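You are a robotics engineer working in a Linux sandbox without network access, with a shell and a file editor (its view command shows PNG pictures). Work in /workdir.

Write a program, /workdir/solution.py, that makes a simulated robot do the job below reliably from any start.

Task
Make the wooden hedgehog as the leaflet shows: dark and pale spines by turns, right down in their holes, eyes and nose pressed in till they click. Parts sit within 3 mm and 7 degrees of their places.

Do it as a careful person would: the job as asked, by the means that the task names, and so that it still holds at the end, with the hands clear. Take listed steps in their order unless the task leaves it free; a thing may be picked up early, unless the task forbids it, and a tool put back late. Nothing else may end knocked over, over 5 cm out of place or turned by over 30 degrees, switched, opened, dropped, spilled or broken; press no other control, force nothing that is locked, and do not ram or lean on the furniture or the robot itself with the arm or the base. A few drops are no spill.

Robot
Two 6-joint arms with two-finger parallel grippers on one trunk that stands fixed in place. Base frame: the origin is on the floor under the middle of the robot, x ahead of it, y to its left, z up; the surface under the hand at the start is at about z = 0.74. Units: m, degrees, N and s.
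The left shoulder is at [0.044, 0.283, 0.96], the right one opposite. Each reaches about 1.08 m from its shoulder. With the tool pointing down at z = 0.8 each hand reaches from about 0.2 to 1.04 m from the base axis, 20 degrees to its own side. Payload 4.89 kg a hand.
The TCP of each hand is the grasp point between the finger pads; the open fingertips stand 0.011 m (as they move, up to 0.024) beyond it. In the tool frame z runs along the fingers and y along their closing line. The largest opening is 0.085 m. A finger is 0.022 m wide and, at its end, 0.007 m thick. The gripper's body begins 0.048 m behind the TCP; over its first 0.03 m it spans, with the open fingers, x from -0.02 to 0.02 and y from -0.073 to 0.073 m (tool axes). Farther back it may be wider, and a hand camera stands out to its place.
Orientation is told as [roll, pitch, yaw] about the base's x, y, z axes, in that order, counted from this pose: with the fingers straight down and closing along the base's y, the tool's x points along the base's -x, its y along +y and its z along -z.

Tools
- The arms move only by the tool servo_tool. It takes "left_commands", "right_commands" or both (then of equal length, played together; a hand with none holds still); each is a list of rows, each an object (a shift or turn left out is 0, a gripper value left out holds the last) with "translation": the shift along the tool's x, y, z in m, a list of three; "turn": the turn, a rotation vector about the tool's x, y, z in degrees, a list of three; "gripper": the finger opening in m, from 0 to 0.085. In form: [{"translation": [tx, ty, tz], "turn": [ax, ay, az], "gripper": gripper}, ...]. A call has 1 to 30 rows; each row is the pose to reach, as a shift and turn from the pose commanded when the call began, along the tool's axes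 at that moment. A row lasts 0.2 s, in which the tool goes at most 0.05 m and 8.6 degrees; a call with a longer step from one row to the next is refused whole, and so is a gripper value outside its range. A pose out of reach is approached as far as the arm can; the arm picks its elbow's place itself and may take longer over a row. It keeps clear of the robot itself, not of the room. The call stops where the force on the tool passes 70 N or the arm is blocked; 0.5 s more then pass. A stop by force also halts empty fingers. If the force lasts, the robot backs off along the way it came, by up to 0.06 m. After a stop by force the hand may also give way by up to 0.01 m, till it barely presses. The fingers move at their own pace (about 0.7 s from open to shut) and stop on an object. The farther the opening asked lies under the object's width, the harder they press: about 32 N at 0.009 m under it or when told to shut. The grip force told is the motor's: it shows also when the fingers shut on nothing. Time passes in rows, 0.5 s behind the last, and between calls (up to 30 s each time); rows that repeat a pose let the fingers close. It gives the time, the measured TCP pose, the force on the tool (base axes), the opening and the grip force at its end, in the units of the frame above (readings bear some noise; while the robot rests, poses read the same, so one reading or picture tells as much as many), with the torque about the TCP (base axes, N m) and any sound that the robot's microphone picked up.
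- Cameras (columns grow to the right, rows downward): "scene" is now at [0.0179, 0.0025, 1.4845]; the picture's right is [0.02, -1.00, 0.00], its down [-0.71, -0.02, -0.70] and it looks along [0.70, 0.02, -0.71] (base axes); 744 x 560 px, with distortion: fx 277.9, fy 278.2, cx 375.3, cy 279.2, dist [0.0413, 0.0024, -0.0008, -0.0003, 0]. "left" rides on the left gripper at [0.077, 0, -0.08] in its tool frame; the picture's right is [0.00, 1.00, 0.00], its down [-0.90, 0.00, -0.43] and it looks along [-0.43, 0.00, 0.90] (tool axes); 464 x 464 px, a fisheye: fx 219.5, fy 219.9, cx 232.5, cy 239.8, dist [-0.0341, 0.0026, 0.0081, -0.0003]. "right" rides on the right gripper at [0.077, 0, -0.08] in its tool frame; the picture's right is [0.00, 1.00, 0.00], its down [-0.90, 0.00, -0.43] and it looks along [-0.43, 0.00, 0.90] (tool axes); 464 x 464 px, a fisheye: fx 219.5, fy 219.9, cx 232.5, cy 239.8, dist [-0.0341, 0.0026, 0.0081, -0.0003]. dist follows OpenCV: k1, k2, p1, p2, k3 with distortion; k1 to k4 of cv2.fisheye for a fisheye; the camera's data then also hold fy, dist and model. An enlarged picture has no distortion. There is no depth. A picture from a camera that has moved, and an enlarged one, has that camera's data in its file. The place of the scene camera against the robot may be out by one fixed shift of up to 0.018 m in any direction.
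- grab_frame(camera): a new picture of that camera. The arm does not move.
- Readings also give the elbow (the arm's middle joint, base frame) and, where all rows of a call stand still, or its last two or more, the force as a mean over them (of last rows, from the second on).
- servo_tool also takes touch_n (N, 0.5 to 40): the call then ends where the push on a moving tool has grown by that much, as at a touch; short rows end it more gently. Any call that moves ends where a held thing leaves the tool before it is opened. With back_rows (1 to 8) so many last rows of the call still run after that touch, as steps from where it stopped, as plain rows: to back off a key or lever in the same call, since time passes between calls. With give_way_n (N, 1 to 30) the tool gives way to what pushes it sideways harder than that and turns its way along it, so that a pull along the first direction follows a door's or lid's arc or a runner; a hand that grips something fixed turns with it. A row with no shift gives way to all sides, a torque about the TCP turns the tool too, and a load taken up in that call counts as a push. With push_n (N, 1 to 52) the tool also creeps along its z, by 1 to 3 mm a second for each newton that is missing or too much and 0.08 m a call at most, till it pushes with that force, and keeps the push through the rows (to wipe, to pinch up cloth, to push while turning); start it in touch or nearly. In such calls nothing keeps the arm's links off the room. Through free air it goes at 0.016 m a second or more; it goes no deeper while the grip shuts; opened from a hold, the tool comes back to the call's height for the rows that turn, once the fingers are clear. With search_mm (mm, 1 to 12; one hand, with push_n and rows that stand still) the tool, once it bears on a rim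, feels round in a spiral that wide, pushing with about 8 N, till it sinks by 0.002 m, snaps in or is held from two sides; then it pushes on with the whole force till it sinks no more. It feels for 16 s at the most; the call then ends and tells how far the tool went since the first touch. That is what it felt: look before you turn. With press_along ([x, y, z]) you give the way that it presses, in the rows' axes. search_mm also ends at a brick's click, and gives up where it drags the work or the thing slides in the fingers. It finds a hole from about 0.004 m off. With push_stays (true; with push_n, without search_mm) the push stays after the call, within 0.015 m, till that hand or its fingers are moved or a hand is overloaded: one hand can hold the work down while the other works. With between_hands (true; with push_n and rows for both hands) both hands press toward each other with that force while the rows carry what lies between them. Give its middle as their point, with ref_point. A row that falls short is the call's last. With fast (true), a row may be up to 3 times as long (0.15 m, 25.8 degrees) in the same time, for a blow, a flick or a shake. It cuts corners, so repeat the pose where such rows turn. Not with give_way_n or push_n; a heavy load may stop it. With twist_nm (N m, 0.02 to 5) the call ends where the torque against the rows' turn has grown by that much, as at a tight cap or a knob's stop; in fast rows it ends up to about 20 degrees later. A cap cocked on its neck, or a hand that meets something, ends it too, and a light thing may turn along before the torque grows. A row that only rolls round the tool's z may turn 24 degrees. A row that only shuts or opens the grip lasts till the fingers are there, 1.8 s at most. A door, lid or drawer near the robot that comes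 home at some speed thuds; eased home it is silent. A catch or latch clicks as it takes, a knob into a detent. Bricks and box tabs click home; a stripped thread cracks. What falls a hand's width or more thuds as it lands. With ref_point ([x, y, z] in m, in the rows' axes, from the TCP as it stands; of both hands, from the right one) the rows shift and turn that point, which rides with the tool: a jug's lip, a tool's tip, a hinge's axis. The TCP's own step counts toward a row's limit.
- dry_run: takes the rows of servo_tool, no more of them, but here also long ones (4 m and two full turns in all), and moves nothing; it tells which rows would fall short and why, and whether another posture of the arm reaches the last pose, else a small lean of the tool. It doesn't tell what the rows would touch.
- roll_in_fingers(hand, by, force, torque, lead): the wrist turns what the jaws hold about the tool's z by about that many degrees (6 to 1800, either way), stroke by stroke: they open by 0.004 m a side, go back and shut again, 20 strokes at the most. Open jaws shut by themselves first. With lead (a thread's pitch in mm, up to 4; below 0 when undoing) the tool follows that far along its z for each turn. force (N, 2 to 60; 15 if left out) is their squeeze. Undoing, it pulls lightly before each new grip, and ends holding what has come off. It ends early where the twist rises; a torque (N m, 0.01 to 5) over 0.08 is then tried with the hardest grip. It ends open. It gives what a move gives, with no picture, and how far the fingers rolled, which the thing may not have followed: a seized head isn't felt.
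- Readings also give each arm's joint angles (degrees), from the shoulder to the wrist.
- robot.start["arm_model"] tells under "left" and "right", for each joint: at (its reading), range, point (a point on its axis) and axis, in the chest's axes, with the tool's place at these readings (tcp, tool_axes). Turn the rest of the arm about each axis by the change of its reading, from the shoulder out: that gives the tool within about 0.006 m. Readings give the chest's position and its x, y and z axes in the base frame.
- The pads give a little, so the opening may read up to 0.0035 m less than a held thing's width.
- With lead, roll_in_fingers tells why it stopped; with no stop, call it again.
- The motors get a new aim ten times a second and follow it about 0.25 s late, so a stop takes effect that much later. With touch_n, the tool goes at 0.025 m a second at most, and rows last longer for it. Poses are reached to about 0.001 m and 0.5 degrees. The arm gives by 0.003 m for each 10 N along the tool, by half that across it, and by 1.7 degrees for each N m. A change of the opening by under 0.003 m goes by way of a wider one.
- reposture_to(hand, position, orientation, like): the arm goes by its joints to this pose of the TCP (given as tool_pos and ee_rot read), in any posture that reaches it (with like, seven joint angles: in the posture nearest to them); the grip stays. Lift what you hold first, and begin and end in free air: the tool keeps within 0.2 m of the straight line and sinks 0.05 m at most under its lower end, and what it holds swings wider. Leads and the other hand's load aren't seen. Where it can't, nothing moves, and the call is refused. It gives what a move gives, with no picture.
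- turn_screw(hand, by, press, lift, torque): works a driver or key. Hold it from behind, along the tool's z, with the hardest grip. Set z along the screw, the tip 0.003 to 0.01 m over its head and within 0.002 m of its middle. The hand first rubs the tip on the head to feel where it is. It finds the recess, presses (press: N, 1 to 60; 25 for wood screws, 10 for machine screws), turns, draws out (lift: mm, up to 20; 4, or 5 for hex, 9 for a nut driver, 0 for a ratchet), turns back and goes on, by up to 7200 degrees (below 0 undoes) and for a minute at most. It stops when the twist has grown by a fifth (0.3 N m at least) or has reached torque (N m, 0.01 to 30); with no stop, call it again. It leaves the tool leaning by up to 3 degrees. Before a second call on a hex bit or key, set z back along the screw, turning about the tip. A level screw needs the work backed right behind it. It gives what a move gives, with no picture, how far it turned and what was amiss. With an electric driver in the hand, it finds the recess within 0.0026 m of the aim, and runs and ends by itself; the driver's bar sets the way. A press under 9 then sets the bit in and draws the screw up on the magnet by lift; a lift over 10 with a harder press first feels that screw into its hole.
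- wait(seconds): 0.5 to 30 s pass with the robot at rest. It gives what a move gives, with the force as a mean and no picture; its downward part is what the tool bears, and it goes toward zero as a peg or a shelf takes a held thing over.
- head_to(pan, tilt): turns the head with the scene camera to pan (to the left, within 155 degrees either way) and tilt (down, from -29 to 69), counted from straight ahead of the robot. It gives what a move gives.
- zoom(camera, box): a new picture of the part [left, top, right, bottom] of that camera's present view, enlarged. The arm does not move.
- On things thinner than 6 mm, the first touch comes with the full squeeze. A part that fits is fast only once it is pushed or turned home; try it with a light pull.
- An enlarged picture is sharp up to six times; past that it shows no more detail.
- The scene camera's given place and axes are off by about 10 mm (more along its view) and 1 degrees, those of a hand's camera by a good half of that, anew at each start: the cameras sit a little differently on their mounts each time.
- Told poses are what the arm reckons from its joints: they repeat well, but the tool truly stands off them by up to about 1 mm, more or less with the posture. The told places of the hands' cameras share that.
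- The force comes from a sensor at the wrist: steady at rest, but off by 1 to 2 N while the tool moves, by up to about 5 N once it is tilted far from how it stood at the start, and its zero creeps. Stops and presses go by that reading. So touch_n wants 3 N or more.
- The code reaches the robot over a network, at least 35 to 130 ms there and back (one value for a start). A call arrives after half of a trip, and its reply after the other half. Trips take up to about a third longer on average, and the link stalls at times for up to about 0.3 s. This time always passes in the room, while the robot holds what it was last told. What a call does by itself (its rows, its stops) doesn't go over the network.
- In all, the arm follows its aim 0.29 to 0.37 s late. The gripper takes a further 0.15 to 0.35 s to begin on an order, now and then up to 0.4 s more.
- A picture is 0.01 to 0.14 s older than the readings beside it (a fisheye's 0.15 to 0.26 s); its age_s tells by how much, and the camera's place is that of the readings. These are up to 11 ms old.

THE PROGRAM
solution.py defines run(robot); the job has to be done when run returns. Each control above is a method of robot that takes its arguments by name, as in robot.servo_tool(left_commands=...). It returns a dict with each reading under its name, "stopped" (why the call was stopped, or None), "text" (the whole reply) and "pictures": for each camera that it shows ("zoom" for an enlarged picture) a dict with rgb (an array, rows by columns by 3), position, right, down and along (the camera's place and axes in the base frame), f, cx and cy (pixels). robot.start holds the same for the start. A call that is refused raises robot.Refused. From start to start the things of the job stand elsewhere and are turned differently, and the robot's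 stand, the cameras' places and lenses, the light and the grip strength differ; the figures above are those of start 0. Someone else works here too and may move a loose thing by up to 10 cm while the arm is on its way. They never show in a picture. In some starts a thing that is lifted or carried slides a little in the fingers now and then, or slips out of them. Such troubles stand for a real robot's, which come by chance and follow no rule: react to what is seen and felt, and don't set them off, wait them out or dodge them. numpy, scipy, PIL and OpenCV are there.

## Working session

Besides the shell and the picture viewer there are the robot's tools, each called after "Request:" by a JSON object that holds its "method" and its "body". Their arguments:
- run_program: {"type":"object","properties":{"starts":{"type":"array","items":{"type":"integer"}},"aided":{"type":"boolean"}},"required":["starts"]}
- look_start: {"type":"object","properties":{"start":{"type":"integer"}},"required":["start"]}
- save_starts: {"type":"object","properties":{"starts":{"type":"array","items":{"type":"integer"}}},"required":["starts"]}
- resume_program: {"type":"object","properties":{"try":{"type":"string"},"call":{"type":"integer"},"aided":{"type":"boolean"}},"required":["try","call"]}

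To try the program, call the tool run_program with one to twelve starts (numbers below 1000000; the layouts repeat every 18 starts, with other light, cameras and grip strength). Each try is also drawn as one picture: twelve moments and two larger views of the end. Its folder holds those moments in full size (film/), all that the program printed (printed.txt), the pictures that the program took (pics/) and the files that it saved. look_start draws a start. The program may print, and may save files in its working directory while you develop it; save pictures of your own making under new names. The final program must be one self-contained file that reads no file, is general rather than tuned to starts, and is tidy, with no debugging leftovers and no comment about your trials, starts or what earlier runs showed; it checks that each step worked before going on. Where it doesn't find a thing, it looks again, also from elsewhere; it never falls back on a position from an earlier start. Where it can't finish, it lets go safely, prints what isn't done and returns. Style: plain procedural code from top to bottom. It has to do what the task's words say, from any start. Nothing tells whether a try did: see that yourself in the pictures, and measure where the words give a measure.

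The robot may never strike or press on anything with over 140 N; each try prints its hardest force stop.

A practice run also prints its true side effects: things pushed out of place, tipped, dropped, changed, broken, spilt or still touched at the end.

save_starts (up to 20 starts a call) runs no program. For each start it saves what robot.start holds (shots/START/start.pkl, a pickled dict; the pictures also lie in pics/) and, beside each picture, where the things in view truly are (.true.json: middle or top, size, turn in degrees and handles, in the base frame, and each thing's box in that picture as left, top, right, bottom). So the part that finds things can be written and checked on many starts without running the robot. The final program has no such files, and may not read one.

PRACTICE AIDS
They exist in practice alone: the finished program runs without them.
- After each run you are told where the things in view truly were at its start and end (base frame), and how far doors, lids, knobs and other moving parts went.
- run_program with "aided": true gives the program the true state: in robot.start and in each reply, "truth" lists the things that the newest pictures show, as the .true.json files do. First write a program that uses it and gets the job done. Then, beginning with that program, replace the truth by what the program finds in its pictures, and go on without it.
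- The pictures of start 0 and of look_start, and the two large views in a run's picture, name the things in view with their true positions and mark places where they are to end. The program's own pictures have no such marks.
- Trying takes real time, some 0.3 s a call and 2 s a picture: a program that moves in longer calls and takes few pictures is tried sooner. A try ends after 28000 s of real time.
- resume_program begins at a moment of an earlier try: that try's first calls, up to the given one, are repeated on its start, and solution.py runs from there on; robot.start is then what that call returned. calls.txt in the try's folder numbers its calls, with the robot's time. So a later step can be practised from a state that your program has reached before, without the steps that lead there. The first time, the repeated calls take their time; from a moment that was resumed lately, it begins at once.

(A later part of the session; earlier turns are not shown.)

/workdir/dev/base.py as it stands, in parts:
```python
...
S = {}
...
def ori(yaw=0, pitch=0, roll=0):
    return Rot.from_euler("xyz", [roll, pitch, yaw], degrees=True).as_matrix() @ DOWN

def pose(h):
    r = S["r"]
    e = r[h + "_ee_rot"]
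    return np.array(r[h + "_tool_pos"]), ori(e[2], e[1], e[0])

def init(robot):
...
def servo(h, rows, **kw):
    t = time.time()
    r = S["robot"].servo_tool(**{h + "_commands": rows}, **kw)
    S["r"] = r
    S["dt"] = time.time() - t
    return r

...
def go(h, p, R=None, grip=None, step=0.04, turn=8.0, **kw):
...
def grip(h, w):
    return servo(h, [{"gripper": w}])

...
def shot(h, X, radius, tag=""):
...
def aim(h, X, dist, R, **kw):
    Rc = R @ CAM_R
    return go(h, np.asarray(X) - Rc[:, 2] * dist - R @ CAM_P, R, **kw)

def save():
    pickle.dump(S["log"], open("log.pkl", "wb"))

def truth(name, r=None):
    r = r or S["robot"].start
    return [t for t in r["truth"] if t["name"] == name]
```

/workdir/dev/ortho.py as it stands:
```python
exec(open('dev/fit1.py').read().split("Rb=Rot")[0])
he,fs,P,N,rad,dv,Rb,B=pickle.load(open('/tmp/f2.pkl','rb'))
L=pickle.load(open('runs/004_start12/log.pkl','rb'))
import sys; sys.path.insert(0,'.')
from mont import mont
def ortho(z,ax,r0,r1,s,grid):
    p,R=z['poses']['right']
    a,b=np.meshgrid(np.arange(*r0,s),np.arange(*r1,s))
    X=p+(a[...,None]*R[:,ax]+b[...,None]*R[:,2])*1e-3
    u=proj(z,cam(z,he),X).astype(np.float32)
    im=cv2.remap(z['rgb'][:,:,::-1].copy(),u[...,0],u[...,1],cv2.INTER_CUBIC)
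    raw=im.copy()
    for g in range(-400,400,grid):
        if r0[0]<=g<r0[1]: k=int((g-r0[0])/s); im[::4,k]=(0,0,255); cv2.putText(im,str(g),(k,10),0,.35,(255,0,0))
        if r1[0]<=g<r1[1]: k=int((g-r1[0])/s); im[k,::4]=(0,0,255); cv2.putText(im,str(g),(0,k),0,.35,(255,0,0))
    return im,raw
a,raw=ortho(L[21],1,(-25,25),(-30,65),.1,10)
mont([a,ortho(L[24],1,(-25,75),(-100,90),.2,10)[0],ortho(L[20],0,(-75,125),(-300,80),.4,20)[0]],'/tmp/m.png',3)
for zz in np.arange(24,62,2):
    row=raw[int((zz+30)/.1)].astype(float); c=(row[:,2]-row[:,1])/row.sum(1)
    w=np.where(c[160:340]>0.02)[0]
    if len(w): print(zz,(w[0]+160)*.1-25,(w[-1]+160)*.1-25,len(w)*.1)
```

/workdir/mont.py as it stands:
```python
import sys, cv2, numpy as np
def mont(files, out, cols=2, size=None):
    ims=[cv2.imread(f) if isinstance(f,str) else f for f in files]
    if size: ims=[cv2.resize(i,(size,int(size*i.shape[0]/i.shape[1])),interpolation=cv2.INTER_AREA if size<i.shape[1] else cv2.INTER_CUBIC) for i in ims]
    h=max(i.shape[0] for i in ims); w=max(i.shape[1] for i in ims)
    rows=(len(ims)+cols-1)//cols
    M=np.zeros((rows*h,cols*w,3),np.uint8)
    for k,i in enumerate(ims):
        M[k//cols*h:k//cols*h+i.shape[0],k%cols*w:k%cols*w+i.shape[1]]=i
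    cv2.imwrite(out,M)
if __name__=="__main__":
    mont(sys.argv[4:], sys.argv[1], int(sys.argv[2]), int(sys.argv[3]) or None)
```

Request:
{"method": "run_program", "body": {"starts": [12,29], "aided": true}}

```text
start 12: the program ran to its end; ended at 79 s after 59 calls; force stops 0; side effects: none; picture: runs/008_start12/film.png
truly, at the start (base frame, m): hedgehog body middle [0.744, 0.011, 0.77], turned 6.0 degrees; walnut spine middle [0.74, 0.195, 0.782], turned -90.0 degrees; maple spine middle [0.74, -0.175, 0.782], turned -90.0 degrees; walnut spine middle [0.74, 0.155, 0.782], turned -90.0 degrees; maple spine middle [0.74, -0.215, 0.782], turned -90.0 degrees; walnut spine middle [0.782, 0.195, 0.782], turned -90.0 degrees; maple spine middle [0.782, -0.175, 0.782], turned -90.0 degrees; walnut spine middle [0.782, 0.155, 0.782], turned -90.0 degrees; maple spine middle [0.782, -0.215, 0.782], turned -90.0 degrees; walnut spine middle [0.824, 0.195, 0.782], turned -90.0 degrees; maple spine middle [0.824, -0.175, 0.782], turned -90.0 degrees; walnut spine middle [0.824, 0.155, 0.782], turned -90.0 degrees; maple spine middle [0.824, -0.215, 0.782], turned -90.0 degrees; glass eye middle [0.601, 0.194, 0.75], turned 54.0 degrees; glass eye middle [0.646, 0.172, 0.75], turned -153.0 degrees; glass nose middle [0.716, -0.085, 0.752], turned -150.0 degrees
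truly, at the end (base frame, m): hedgehog body middle [0.768, -0.025, 0.77], turned -98.0 degrees; walnut spine middle [0.74, 0.195, 0.782], turned -90.0 degrees; maple spine middle [0.74, -0.175, 0.782], turned -90.0 degrees; walnut spine middle [0.74, 0.155, 0.782], turned -90.0 degrees; maple spine middle [0.74, -0.212, 0.782], turned -73.0 degrees; walnut spine middle [0.782, 0.195, 0.782], turned -90.0 degrees; maple spine middle [0.782, -0.175, 0.782], turned -90.0 degrees; walnut spine middle [0.782, 0.155, 0.782], turned -90.0 degrees; maple spine middle [0.782, -0.215, 0.782], turned -90.0 degrees; walnut spine middle [0.824, 0.195, 0.782], turned -90.0 degrees; maple spine middle [0.824, -0.175, 0.782], turned -90.0 degrees; walnut spine middle [0.824, 0.155, 0.782], turned -90.0 degrees; maple spine middle [0.824, -0.215, 0.782], turned -90.0 degrees; glass eye middle [0.646, 0.172, 0.75], turned -153.0 degrees; glass nose middle [0.716, -0.085, 0.752], turned -150.0 degrees; briar bowl middle [0.792, -0.316, 0.78], turned -84.0 degrees
in [0.744, 0.011, 0.77] 6.0 0 tool yaw 6.0 fork in body [-55.2841   0.1797] [0.0, 0.2, 0.4] None
turned [0.75, 0.033, 0.77] -14.0 0 tool yaw -28.9 fork in body [-54.8334   6.2193] [-1.1, -1.8, 0.7] None
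turned [0.772, 0.042, 0.77] -40.0 0 tool yaw -63.8 fork in body [-56.9697   9.243 ] [-1.9, 0.4, 0.7] None
turned [0.793, 0.032, 0.77] -69.0 0 tool yaw -98.8 fork in body [-60.5887  11.261 ] [-1.8, 0.8, 0.3] None
turned [0.802, 0.01, 0.77] -98.0 0 tool yaw -133.8 fork in body [-63.5533  13.1834] [-0.4, 2.1, 0.5] None
pushed [0.785, -0.008, 0.77] -98.0 0 tool yaw -133.8 fork in body [-63.4558  12.4902] [1.3, 1.9, -0.1] None
pushed [0.768, -0.025, 0.77] -98.0 0 tool yaw -133.8 fork in body [-62.8462  13.1818] [1.2, 2.0, 0.9] None
[(array([-0., -0., 22.]), 1)] 0.0107 41.2 None
[(array([-0., -0., 22.]), 2)] 0.0107 40.4 None
[(array([ 0., -0., 22.]), 2)] 0.0107 41.1 None
back [ 0.7397 -0.1753  0.8039]
[(array([-0.,  0., 21.]), 1)] 0.0113 41.0 None
[(array([-0., -0., 21.]), 1)] 0.0113 40.9 None
[(array([ 1., -0., 24.]), 1)] 0.0104 41.2 None
back [ 0.7403 -0.2151  0.8182]
[(array([-1.,  0., 22.]), 2)] 0.0107 40.6 None
[(array([-0., -0., 23.]), 2)] 0.0107 40.7 None
[(array([-1., -1., 22.]), 2)] 0.0107 40.9 None
back [ 0.7821 -0.215   0.8045]

start 29: the program ran to its end; ended at 76 s after 59 calls; force stops 0; side effects: none; picture: runs/008_start29/film.png
truly, at the start (base frame, m): hedgehog body middle [0.723, 0.004, 0.77], turned -32.0 degrees; walnut spine middle [0.74, 0.195, 0.782], turned -90.0 degrees; maple spine middle [0.74, -0.175, 0.782], turned -90.0 degrees; walnut spine middle [0.74, 0.155, 0.782], turned -90.0 degrees; maple spine middle [0.74, -0.215, 0.782], turned -90.0 degrees; walnut spine middle [0.782, 0.195, 0.782], turned -90.0 degrees; maple spine middle [0.782, -0.175, 0.782], turned -90.0 degrees; walnut spine middle [0.782, 0.155, 0.782], turned -90.0 degrees; maple spine middle [0.782, -0.215, 0.782], turned -90.0 degrees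; walnut spine middle [0.824, 0.195, 0.782], turned -90.0 degrees; maple spine middle [0.824, -0.175, 0.782], turned -90.0 degrees; walnut spine middle [0.824, 0.155, 0.782], turned -90.0 degrees; maple spine middle [0.824, -0.215, 0.782], turned -90.0 degrees; glass eye middle [0.623, 0.226, 0.75], turned 8.0 degrees; glass eye middle [0.676, 0.273, 0.75], turned 118.0 degrees; glass nose middle [0.628, -0.117, 0.752], turned -32.0 degrees
truly, at the end (base frame, m): hedgehog body middle [0.727, -0.034, 0.77], turned -118.0 degrees; walnut spine middle [0.74, 0.195, 0.782], turned -90.0 degrees; maple spine middle [0.74, -0.175, 0.782], turned -90.0 degrees; walnut spine middle [0.74, 0.155, 0.782], turned -90.0 degrees; maple spine middle [0.74, -0.215, 0.782], turned -89.0 degrees; walnut spine middle [0.782, 0.195, 0.782], turned -90.0 degrees; maple spine middle [0.782, -0.175, 0.782], turned -90.0 degrees; walnut spine middle [0.782, 0.155, 0.782], turned -90.0 degrees; maple spine middle [0.782, -0.215, 0.782], turned -91.0 degrees; walnut spine middle [0.824, 0.195, 0.782], turned -90.0 degrees; maple spine middle [0.824, -0.175, 0.782], turned -90.0 degrees; walnut spine middle [0.824, 0.155, 0.782], turned -90.0 degrees; maple spine middle [0.824, -0.215, 0.782], turned -90.0 degrees; glass nose middle [0.628, -0.117, 0.752], turned -32.0 degrees; briar bowl middle [0.792, -0.316, 0.78], turned -84.0 degrees; bog oak bowl middle [0.692, -0.314, 0.78], turned -94.0 degrees
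in [0.723, 0.004, 0.77] -32.0 0 tool yaw -32.1 fork in body [-54.6641  -0.0797] [0.1, 0.2, 0.3] None
turned [0.742, 0.016, 0.77] -52.0 0 tool yaw -67.0 fork in body [-56.0555   6.8669] [-0.7, 0.0, -0.3] None
turned [0.764, 0.01, 0.77] -77.0 0 tool yaw -102.0 fork in body [-58.3726   9.8843] [-1.4, 0.1, 0.5] None
turned [0.775, -0.01, 0.77] -106.0 0 tool yaw -137.0 fork in body [-61.2191  11.7821] [-0.4, 1.5, 1.0] None
turned [0.775, -0.023, 0.77] -121.0 0 tool yaw -153.7 fork in body [-62.2783  11.2281] [-0.2, 1.8, 0.1] None
pushed [0.751, -0.028, 0.77] -120.0 0 tool yaw -153.6 fork in body [-61.8996  12.4133] [1.9, 0.1, -0.4] None
pushed [0.727, -0.034, 0.77] -118.0 0 tool yaw -152.9 fork in body [-63.1252  12.6446] [1.8, 0.4, 0.1] None
[(array([-0., -1., 22.]), 1)] 0.0112 41.8 None
[(array([-0., -1., 22.]), 2)] 0.0112 41.8 None
[(array([-0., -0., 22.]), 1)] 0.0112 41.7 None
back [ 0.7397 -0.1747  0.8042]
[(array([-1., -1., 22.]), 1)] 0.0112 42.1 None
[(array([-1., -1., 21.]), 1)] 0.0112 42.0 None
[(array([-1., -1., 22.]), 1)] 0.0112 41.6 None
back [ 0.7397 -0.2148  0.8052]
[(array([ 1., -1., 21.]), 2)] 0.0112 41.5 None
[(array([ 0., -1., 22.]), 2)] 0.0112 41.8 None
[(array([ 0., -0., 22.]), 1)] 0.0112 42.0 None
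back [ 0.7816 -0.2148  0.8044]
```

```bash
cd /workdir; cat > dev/e6.py <<'EOF'
def run(robot):
    init(robot)
    go("left", [0.55, 0.36, 1.05]); go("right", [0.55, -0.38, 1.05])
    robot.head_to(pan=0, tilt=44)
    c = robot.start["pictures"]["scene"]
    w = c["f"]*0.42
    r = robot.zoom(camera="scene", box=[int(c["cx"]-w), int(c["cy"]-w*.75), int(c["cx"]+w), int(c["cy"]+w*.75)])
    S["log"].append(dict(r["pictures"]["zoom"], tag="scene", truth=r["truth"]))
    h = "left"
    sp = np.array(truth("walnut spine")[0]["centre"]); sp[2] = 0.744
    X = sp + [-0.02,-0.02,0]
    aim(h, X, 0.33, ori(0, 15)); servo(h, [{}])
    z = shot(h, X, 0.17, "survey")
    T = [t for t in z["truth"] if t["name"] == "glass eye"]
    print(T)
    e = np.array(max(T, key=lambda t: t["tilt"] + t["centre"][2])["centre"])
    for yaw, pitch in ((0, 20), (-50, 0)):
        aim(h, e, 0.22, ori(yaw, pitch)); servo(h, [{}])
        z = shot(h, e, 0.02, "eye")
    print([t for t in z["truth"] if t["name"] == "glass eye"])
    d = {8: 0.047, 10: 0.052, 13: 0.056}.get(START, 0.05) if 0 else 0.047 + (robot.start["left_tool_pos"][0] > 0.65) * 0.005
    go(h, sp + [0,0,0.16], ori(0), grip=0.025)
    go(h, sp + [0,0,d], ori(0)); grip(h, 0)
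    go(h, sp + [0,0,0.17], ori(0))
    go(h, sp + [-0.14,0,0.13], ori(0)); servo(h, [{}])
    p, R = pose(h)
    z = shot(h, p + R[:,2]*0.025, 0.025, "held")
    print(d, [((R.T@(t["centre"]-p)*1e3).round(), t["tilt"]) for t in z["truth"] if t["centre"][2]>0.8 and "spine" in t["name"]], S["r"][h+"_grip_width"])
    r = robot.grab_frame(camera="right")
    aim("right", [0.95,0,0.85], 0.45, ori(30,-40))
    print([t for t in shot("right", [0.95,0,0.85], 0.2)["truth"] if "leaf" in t["name"]])
    save()
EOF
cat dev/base.py dev/e6.py > solution.py
```

```text
(no output)
```

Request:
{"method": "run_program", "body": {"starts": [8,10,9,17], "aided": true}}

```text
start 8: the program ran to its end; ended at 25 s after 23 calls; force stops 0; side effects: wj spine0 is still touched; picture: runs/009_start8/film.png
truly, at the start (base frame, m): hedgehog body middle [0.835, -0.015, 0.77], turned -84.0 degrees; walnut spine middle [0.79, 0.195, 0.782], turned -90.0 degrees; maple spine middle [0.79, -0.175, 0.782], turned -90.0 degrees; walnut spine middle [0.79, 0.155, 0.782], turned -90.0 degrees; maple spine middle [0.79, -0.215, 0.782], turned -90.0 degrees; walnut spine middle [0.832, 0.195, 0.782], turned -90.0 degrees; maple spine middle [0.832, -0.175, 0.782], turned -90.0 degrees; walnut spine middle [0.832, 0.155, 0.782], turned -90.0 degrees; maple spine middle [0.832, -0.215, 0.782], turned -90.0 degrees; walnut spine middle [0.874, 0.195, 0.782], turned -90.0 degrees; maple spine middle [0.874, -0.175, 0.782], turned -90.0 degrees; walnut spine middle [0.874, 0.155, 0.782], turned -90.0 degrees; maple spine middle [0.874, -0.215, 0.782], turned -90.0 degrees; glass eye middle [0.748, 0.274, 0.744], turned -8.0 degrees; glass nose middle [0.665, -0.134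, 0.752], turned -143.0 degrees; bog oak bowl middle [0.742, -0.314, 0.78], turned -94.0 degrees
truly, at the end (base frame, m): hedgehog body middle [0.835, -0.015, 0.77], turned -84.0 degrees; walnut spine middle [0.65, 0.194, 0.858], turned -89.0 degrees; maple spine middle [0.79, -0.175, 0.782], turned -90.0 degrees; walnut spine middle [0.79, 0.155, 0.782], turned -90.0 degrees; maple spine middle [0.79, -0.215, 0.782], turned -90.0 degrees; walnut spine middle [0.832, 0.195, 0.782], turned -90.0 degrees; maple spine middle [0.832, -0.175, 0.782], turned -90.0 degrees; walnut spine middle [0.832, 0.155, 0.782], turned -90.0 degrees; maple spine middle [0.832, -0.215, 0.782], turned -90.0 degrees; walnut spine middle [0.874, 0.195, 0.782], turned -90.0 degrees; maple spine middle [0.874, -0.175, 0.782], turned -90.0 degrees; walnut spine middle [0.874, 0.155, 0.782], turned -90.0 degrees; maple spine middle [0.874, -0.215, 0.782], turned -90.0 degrees; glass eye middle [0.748, 0.274, 0.744], turned -8.0 degrees; glass eye middle [0.676, 0.226, 0.75], turned 23.0 degrees; glass nose middle [0.665, -0.134, 0.752], turned -143.0 degrees
[{'name': 'glass eye', 'centre': [0.748, 0.274, 0.744], 'size': [0.012, 0.012, 0.02], 'yaw': -8.0, 'tilt': 77, 'foot_top_z': [0.735, 0.754]}, {'name': 'glass eye', 'centre': [0.676, 0.226, 0.75], 'size': [0.012, 0.012, 0.02], 'yaw': 23.0, 'tilt': 0, 'foot_top_z': [0.74, 0.76]}]
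[{'name': 'glass eye', 'centre': [0.748, 0.274, 0.744], 'size': [0.012, 0.012, 0.02], 'yaw': -8.0, 'tilt': 77, 'foot_top_z': [0.735, 0.754]}]
0.052 [(array([-1., -0., 16.]), 1)] 0.012
[]

start 10: the program ran to its end; ended at 24 s after 23 calls; force stops 0; side effects: wj spine0 is still touched; picture: runs/009_start10/film.png
truly, at the start (base frame, m): hedgehog body middle [0.716, -0.021, 0.77], turned -100.0 degrees; walnut spine middle [0.74, 0.195, 0.782], turned -90.0 degrees; maple spine middle [0.74, -0.175, 0.782], turned -90.0 degrees; walnut spine middle [0.74, 0.155, 0.782], turned -90.0 degrees; maple spine middle [0.74, -0.215, 0.782], turned -90.0 degrees; walnut spine middle [0.782, 0.195, 0.782], turned -90.0 degrees; maple spine middle [0.782, -0.175, 0.782], turned -90.0 degrees; walnut spine middle [0.782, 0.155, 0.782], turned -90.0 degrees; maple spine middle [0.782, -0.215, 0.782], turned -90.0 degrees; walnut spine middle [0.824, 0.195, 0.782], turned -90.0 degrees; maple spine middle [0.824, -0.175, 0.782], turned -90.0 degrees; walnut spine middle [0.824, 0.155, 0.782], turned -90.0 degrees; maple spine middle [0.824, -0.215, 0.782], turned -90.0 degrees; glass eye middle [0.629, 0.183, 0.75], turned -177.0 degrees; glass eye middle [0.7, 0.123, 0.745], turned 7.0 degrees; glass nose middle [0.623, -0.148, 0.752], turned -138.0 degrees
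truly, at the end (base frame, m): hedgehog body middle [0.716, -0.021, 0.77], turned -100.0 degrees; walnut spine middle [0.599, 0.196, 0.859], turned -90.0 degrees; maple spine middle [0.74, -0.175, 0.782], turned -90.0 degrees; walnut spine middle [0.74, 0.155, 0.782], turned -90.0 degrees; maple spine middle [0.74, -0.215, 0.782], turned -90.0 degrees; walnut spine middle [0.782, 0.195, 0.782], turned -90.0 degrees; maple spine middle [0.782, -0.175, 0.782], turned -90.0 degrees; walnut spine middle [0.782, 0.155, 0.782], turned -90.0 degrees; maple spine middle [0.782, -0.215, 0.782], turned -90.0 degrees; walnut spine middle [0.824, 0.195, 0.782], turned -90.0 degrees; maple spine middle [0.824, -0.175, 0.782], turned -90.0 degrees; walnut spine middle [0.824, 0.155, 0.782], turned -90.0 degrees; maple spine middle [0.824, -0.215, 0.782], turned -90.0 degrees; glass eye middle [0.629, 0.183, 0.75], turned -177.0 degrees; glass eye middle [0.7, 0.123, 0.745], turned 7.0 degrees; glass nose middle [0.623, -0.148, 0.752], turned -138.0 degrees
[{'name': 'glass eye', 'centre': [0.629, 0.183, 0.75], 'size': [0.012, 0.012, 0.02], 'yaw': -177.0, 'tilt': 0, 'foot_top_z': [0.74, 0.76]}, {'name': 'glass eye', 'centre': [0.7, 0.123, 0.745], 'size': [0.012, 0.012, 0.02], 'yaw': 7.0, 'tilt': 79, 'foot_top_z': [0.736, 0.753]}]
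[{'name': 'glass eye', 'centre': [0.629, 0.183, 0.75], 'size': [0.012, 0.012, 0.02], 'yaw': -177.0, 'tilt': 0, 'foot_top_z': [0.74, 0.76]}, {'name': 'glass eye', 'centre': [0.7, 0.123, 0.745], 'size': [0.012, 0.012, 0.02], 'yaw': 7.0, 'tilt': 79, 'foot_top_z': [0.736, 0.753]}]
0.047 [(array([ 2.,  0., 14.]), 2)] 0.0119
[]

start 9: the program ran to its end; ended at 23 s after 23 calls; force stops 0; side effects: wj spine0 is still touched; picture: runs/009_start9/film.png
truly, at the start (base frame, m): hedgehog body middle [0.772, -0.041, 0.77], turned -79.0 degrees; walnut spine middle [0.74, 0.145, 0.782], turned -90.0 degrees; maple spine middle [0.74, -0.225, 0.782], turned -90.0 degrees; walnut spine middle [0.74, 0.105, 0.782], turned -90.0 degrees; maple spine middle [0.74, -0.265, 0.782], turned -90.0 degrees; walnut spine middle [0.782, 0.145, 0.782], turned -90.0 degrees; maple spine middle [0.782, -0.225, 0.782], turned -90.0 degrees; walnut spine middle [0.782, 0.105, 0.782], turned -90.0 degrees; maple spine middle [0.782, -0.265, 0.782], turned -90.0 degrees; walnut spine middle [0.824, 0.145, 0.782], turned -90.0 degrees; maple spine middle [0.824, -0.225, 0.782], turned -90.0 degrees; walnut spine middle [0.824, 0.105, 0.782], turned -90.0 degrees; maple spine middle [0.824, -0.265, 0.782], turned -90.0 degrees; glass eye middle [0.696, 0.145, 0.761], turned -90.0 degrees; glass eye middle [0.667, 0.0, 0.75], turned -164.0 degrees; glass nose middle [0.673, -0.307, 0.752], turned -103.0 degrees
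truly, at the end (base frame, m): hedgehog body middle [0.772, -0.041, 0.77], turned -79.0 degrees; walnut spine middle [0.597, 0.145, 0.861], turned -90.0 degrees; maple spine middle [0.74, -0.225, 0.782], turned -90.0 degrees; walnut spine middle [0.74, 0.105, 0.782], turned -90.0 degrees; maple spine middle [0.74, -0.265, 0.782], turned -90.0 degrees; walnut spine middle [0.782, 0.145, 0.782], turned -90.0 degrees; maple spine middle [0.782, -0.225, 0.782], turned -90.0 degrees; walnut spine middle [0.782, 0.105, 0.782], turned -90.0 degrees; maple spine middle [0.782, -0.265, 0.782], turned -90.0 degrees; walnut spine middle [0.824, 0.145, 0.782], turned -90.0 degrees; maple spine middle [0.824, -0.225, 0.782], turned -90.0 degrees; walnut spine middle [0.824, 0.105, 0.782], turned -90.0 degrees; maple spine middle [0.824, -0.265, 0.782], turned -90.0 degrees; glass eye middle [0.696, 0.145, 0.761], turned -90.0 degrees; glass eye middle [0.667, 0.0, 0.75], turned -164.0 degrees; glass nose middle [0.673, -0.307, 0.752], turned -103.0 degrees
[{'name': 'glass eye', 'centre': [0.696, 0.145, 0.761], 'size': [0.012, 0.012, 0.02], 'yaw': -90.0, 'tilt': 0, 'foot_top_z': [0.751, 0.771]}, {'name': 'glass eye', 'centre': [0.667, 0.0, 0.75], 'size': [0.012, 0.012, 0.02], 'yaw': -164.0, 'tilt': 0, 'foot_top_z': [0.74, 0.76]}]
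[{'name': 'glass eye', 'centre': [0.696, 0.145, 0.761], 'size': [0.012, 0.012, 0.02], 'yaw': -90.0, 'tilt': 0, 'foot_top_z': [0.751, 0.771]}, {'name': 'glass eye', 'centre': [0.667, 0.0, 0.75], 'size': [0.012, 0.012, 0.02], 'yaw': -164.0, 'tilt': 0, 'foot_top_z': [0.74, 0.76]}]
0.047 [(array([ 3., -1., 13.]), 5)] 0.0122
[]

start 17: the program ran to its end; ended at 24 s after 23 calls; force stops 0; side effects: wj spine0 is still touched; picture: runs/009_start17/film.png
truly, at the start (base frame, m): hedgehog body middle [0.802, -0.078, 0.77], turned -156.0 degrees; walnut spine middle [0.79, 0.145, 0.782], turned -90.0 degrees; maple spine middle [0.79, -0.225, 0.782], turned -90.0 degrees; walnut spine middle [0.79, 0.105, 0.782], turned -90.0 degrees; maple spine middle [0.79, -0.265, 0.782], turned -90.0 degrees; walnut spine middle [0.832, 0.145, 0.782], turned -90.0 degrees; maple spine middle [0.832, -0.225, 0.782], turned -90.0 degrees; walnut spine middle [0.832, 0.105, 0.782], turned -90.0 degrees; maple spine middle [0.832, -0.265, 0.782], turned -90.0 degrees; walnut spine middle [0.874, 0.145, 0.782], turned -90.0 degrees; maple spine middle [0.874, -0.225, 0.782], turned -90.0 degrees; walnut spine middle [0.874, 0.105, 0.782], turned -90.0 degrees; maple spine middle [0.874, -0.265, 0.782], turned -90.0 degrees; glass eye middle [0.667, 0.145, 0.75], turned 33.0 degrees; glass eye middle [0.706, 0.105, 0.745], turned 176.0 degrees; glass nose middle [0.712, -0.243, 0.752], turned 91.0 degrees
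truly, at the end (base frame, m): hedgehog body middle [0.802, -0.078, 0.77], turned -156.0 degrees; walnut spine middle [0.648, 0.147, 0.861], turned -90.0 degrees; maple spine middle [0.79, -0.225, 0.782], turned -90.0 degrees; walnut spine middle [0.79, 0.105, 0.782], turned -90.0 degrees; maple spine middle [0.79, -0.265, 0.782], turned -90.0 degrees; walnut spine middle [0.832, 0.145, 0.782], turned -90.0 degrees; maple spine middle [0.832, -0.225, 0.782], turned -90.0 degrees; walnut spine middle [0.832, 0.105, 0.782], turned -90.0 degrees; maple spine middle [0.832, -0.265, 0.782], turned -90.0 degrees; walnut spine middle [0.874, 0.145, 0.782], turned -90.0 degrees; maple spine middle [0.874, -0.225, 0.782], turned -90.0 degrees; walnut spine middle [0.874, 0.105, 0.782], turned -90.0 degrees; maple spine middle [0.874, -0.265, 0.782], turned -90.0 degrees; glass eye middle [0.667, 0.145, 0.75], turned 33.0 degrees; glass eye middle [0.706, 0.105, 0.745], turned 176.0 degrees; glass nose middle [0.712, -0.243, 0.752], turned 91.0 degrees
[{'name': 'glass eye', 'centre': [0.667, 0.145, 0.75], 'size': [0.012, 0.012, 0.02], 'yaw': 33.0, 'tilt': 0, 'foot_top_z': [0.74, 0.76]}, {'name': 'glass eye', 'centre': [0.706, 0.105, 0.745], 'size': [0.012, 0.012, 0.02], 'yaw': 176.0, 'tilt': 79, 'foot_top_z': [0.735, 0.754]}]
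[{'name': 'glass eye', 'centre': [0.667, 0.145, 0.75], 'size': [0.012, 0.012, 0.02], 'yaw': 33.0, 'tilt': 0, 'foot_top_z': [0.74, 0.76]}, {'name': 'glass eye', 'centre': [0.706, 0.105, 0.745], 'size': [0.012, 0.012, 0.02], 'yaw': 176.0, 'tilt': 79, 'foot_top_z': [0.735, 0.754]}]
0.047 [(array([ 2.,  2., 13.]), 5)] 0.0119
[]
```

```bash
cd /workdir; python3 - <<'EOF'
import pickle
from mont import mont
ims=[]
for s in (8,10,9,17):
    L=pickle.load(open(f'runs/009_start{s}/log.pkl','rb'))
    ims+=[z['rgb'][:,:,::-1] for z in L[:5]]
mont(ims,'/tmp/m.png',5,380)
EOF
```

```text
(no output)
```

View /tmp/m.png

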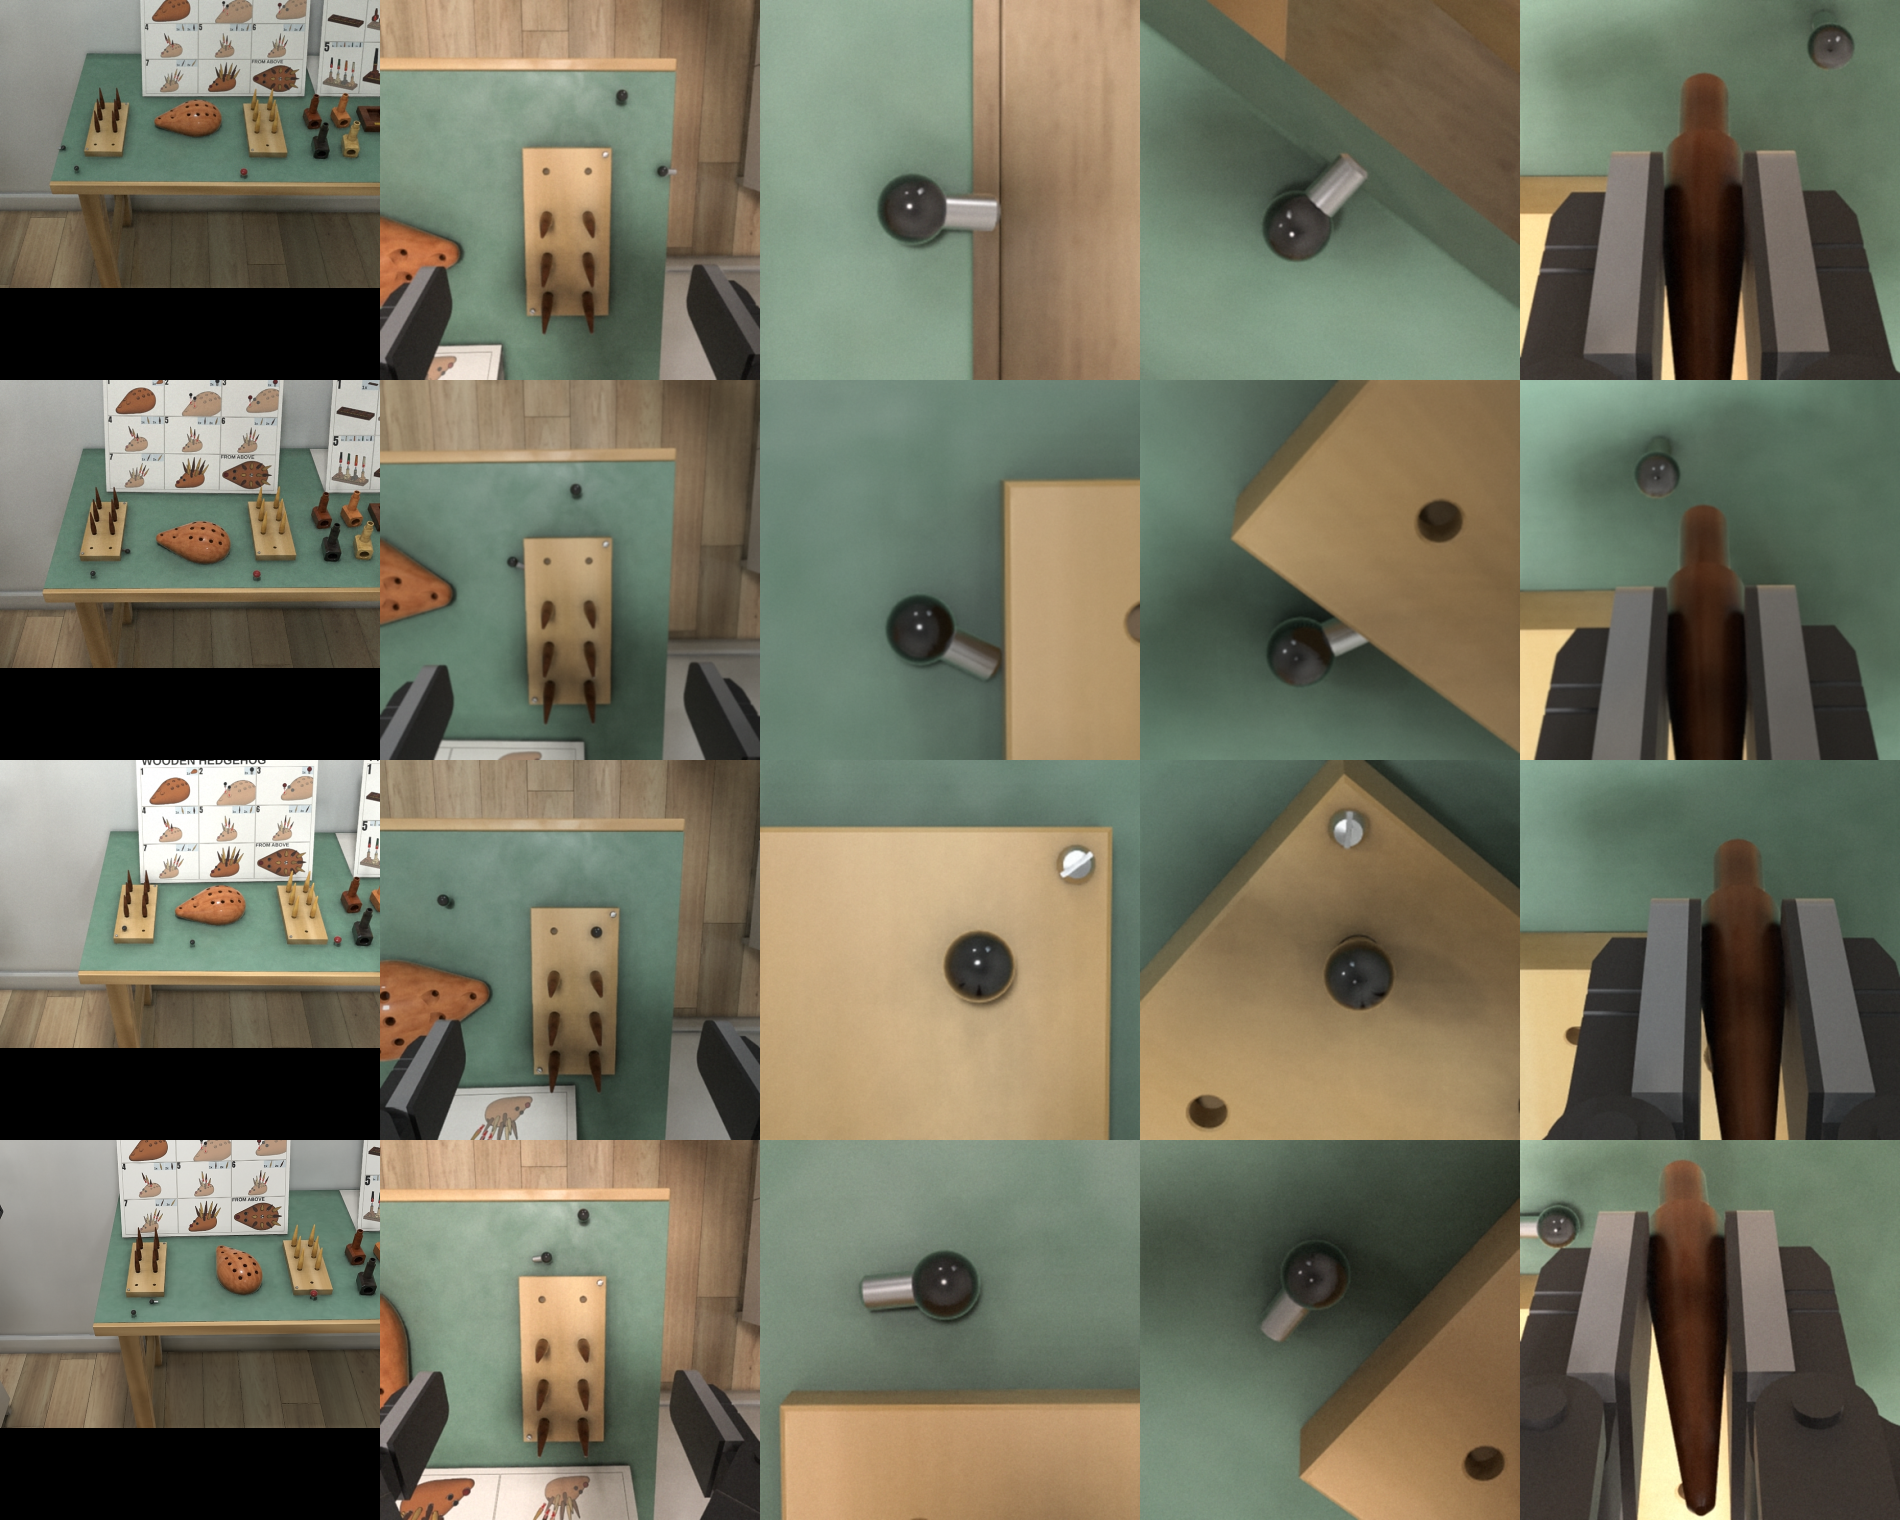

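```bash
cd /workdir; cat > dev/col.py <<'EOF'
import pickle,numpy as np,cv2,json,sys
sys.path.insert(0,'.')
from mont import mont
np.set_printoptions(precision=2,suppress=True,linewidth=200)
exec(open('dev/ortho.py').read().split("mont([a")[0])
for zz in np.arange(-18,24,3):
    row=raw[int((zz+30)/.1)].astype(float)[:,1]
    w=np.where(row[196:286]<120)[0]
    if len(w): print('s',60.6-zz,'d %.1f'%(len(w)*.1),end='; ')
print()
ims=[]
for s in (8,10,9,17):
    L=pickle.load(open(f'runs/009_start{s}/log.pkl','rb'))
    for z in L[:2]:
        im=cv2.GaussianBlur(z['rgb'].astype(np.float32),(0,0),1)+8
        u=np.log(im[...,0]/im[...,1]); v=np.log(im[...,1]/im[...,2])
        g=u<-0.15; u-=np.median(u[g]); v-=np.median(v[g])
        ims.append(cv2.resize(cv2.applyColorMap(np.clip(u*200,0,255).astype(np.uint8),cv2.COLORMAP_TURBO),(400,400)))
bar=cv2.applyColorMap(np.tile(np.linspace(0,255,400).astype(np.uint8),(20,1)),cv2.COLORMAP_TURBO)
for k in range(7): cv2.putText(bar,'%.1f'%(k*.2),(int(k*40*400/255),14),0,.4,(255,255,255))
ims[0][-20:]=bar
mont(ims,'/tmp/m.png',4)
for s in range(18):
    st=pickle.load(open(f'shots/{s}/start.pkl','rb')); o=[]
    for c in ('scene','left','right'):
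        im=cv2.GaussianBlur(st['pictures'][c]['rgb'].astype(np.float32),(0,0),1)+8
        u=np.log(im[...,0]/im[...,1]); v=np.log(im[...,1]/im[...,2]); g=(v-u>0.25)&(v>0)
        o+=[np.median(u[g]),np.median(v[g]),np.median(im[...,1][g])]
    print(np.array(o),end='\n' if s%2 else ' ')
EOF
python3 dev/col.py
```

```text
s 75.6 d 2.9; s 72.6 d 3.5; s 69.6 d 4.2; s 66.6 d 4.9; s 63.6 d 5.5; s 60.6 d 6.2; s 57.6 d 6.7; s 54.6 d 7.5; s 51.6 d 8.1; s 48.6 d 9.0; s 45.6 d 9.0; s 42.6 d 9.0; s 39.6 d 9.0; 
[ -0.19   0.19 115.33  -0.17   0.17 157.4   -0.15   0.15 144.91] [ -0.21   0.17 105.    -0.2    0.14 193.04  -0.2    0.15 143.07]
[ -0.22   0.12 132.42  -0.17   0.13 139.43  -0.22   0.08 153.68] [ -0.18   0.16 105.53  -0.16   0.18 170.65  -0.21   0.13 147.15]
[ -0.19   0.17 112.32  -0.19   0.16 160.85  -0.21   0.15 142.77] [ -0.23   0.14 111.68  -0.18   0.15 132.74  -0.2    0.14 162.65]
[ -0.22   0.16 107.79  -0.21   0.15 146.13  -0.21   0.13 163.58] [ -0.28   0.11 110.17  -0.23   0.12 142.19  -0.24   0.13 143.89]
[ -0.24   0.15 100.75  -0.16   0.15 157.68  -0.27   0.11 145.58] [ -0.22   0.14 127.24  -0.21   0.13 160.84  -0.22   0.14 155.79]
[ -0.22   0.14 110.71  -0.21   0.14 144.38  -0.2    0.13 153.4 ] [ -0.23   0.15 114.78  -0.22   0.12 145.5   -0.22   0.13 132.74]
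[ -0.21   0.16  95.96  -0.2    0.12 144.16  -0.2    0.14 142.21] [ -0.18   0.15 126.46  -0.17   0.11 156.18  -0.22   0.13 168.93]
[ -0.2    0.11 105.02  -0.23   0.12 138.8   -0.17   0.15 150.98] [ -0.24   0.1  109.16  -0.21   0.12 109.74  -0.2    0.11 152.17]
[ -0.19   0.16 100.53  -0.2    0.12 176.66  -0.18   0.13 161.02] [ -0.22   0.14 104.43  -0.15   0.15 153.57  -0.21   0.12 153.25]
```

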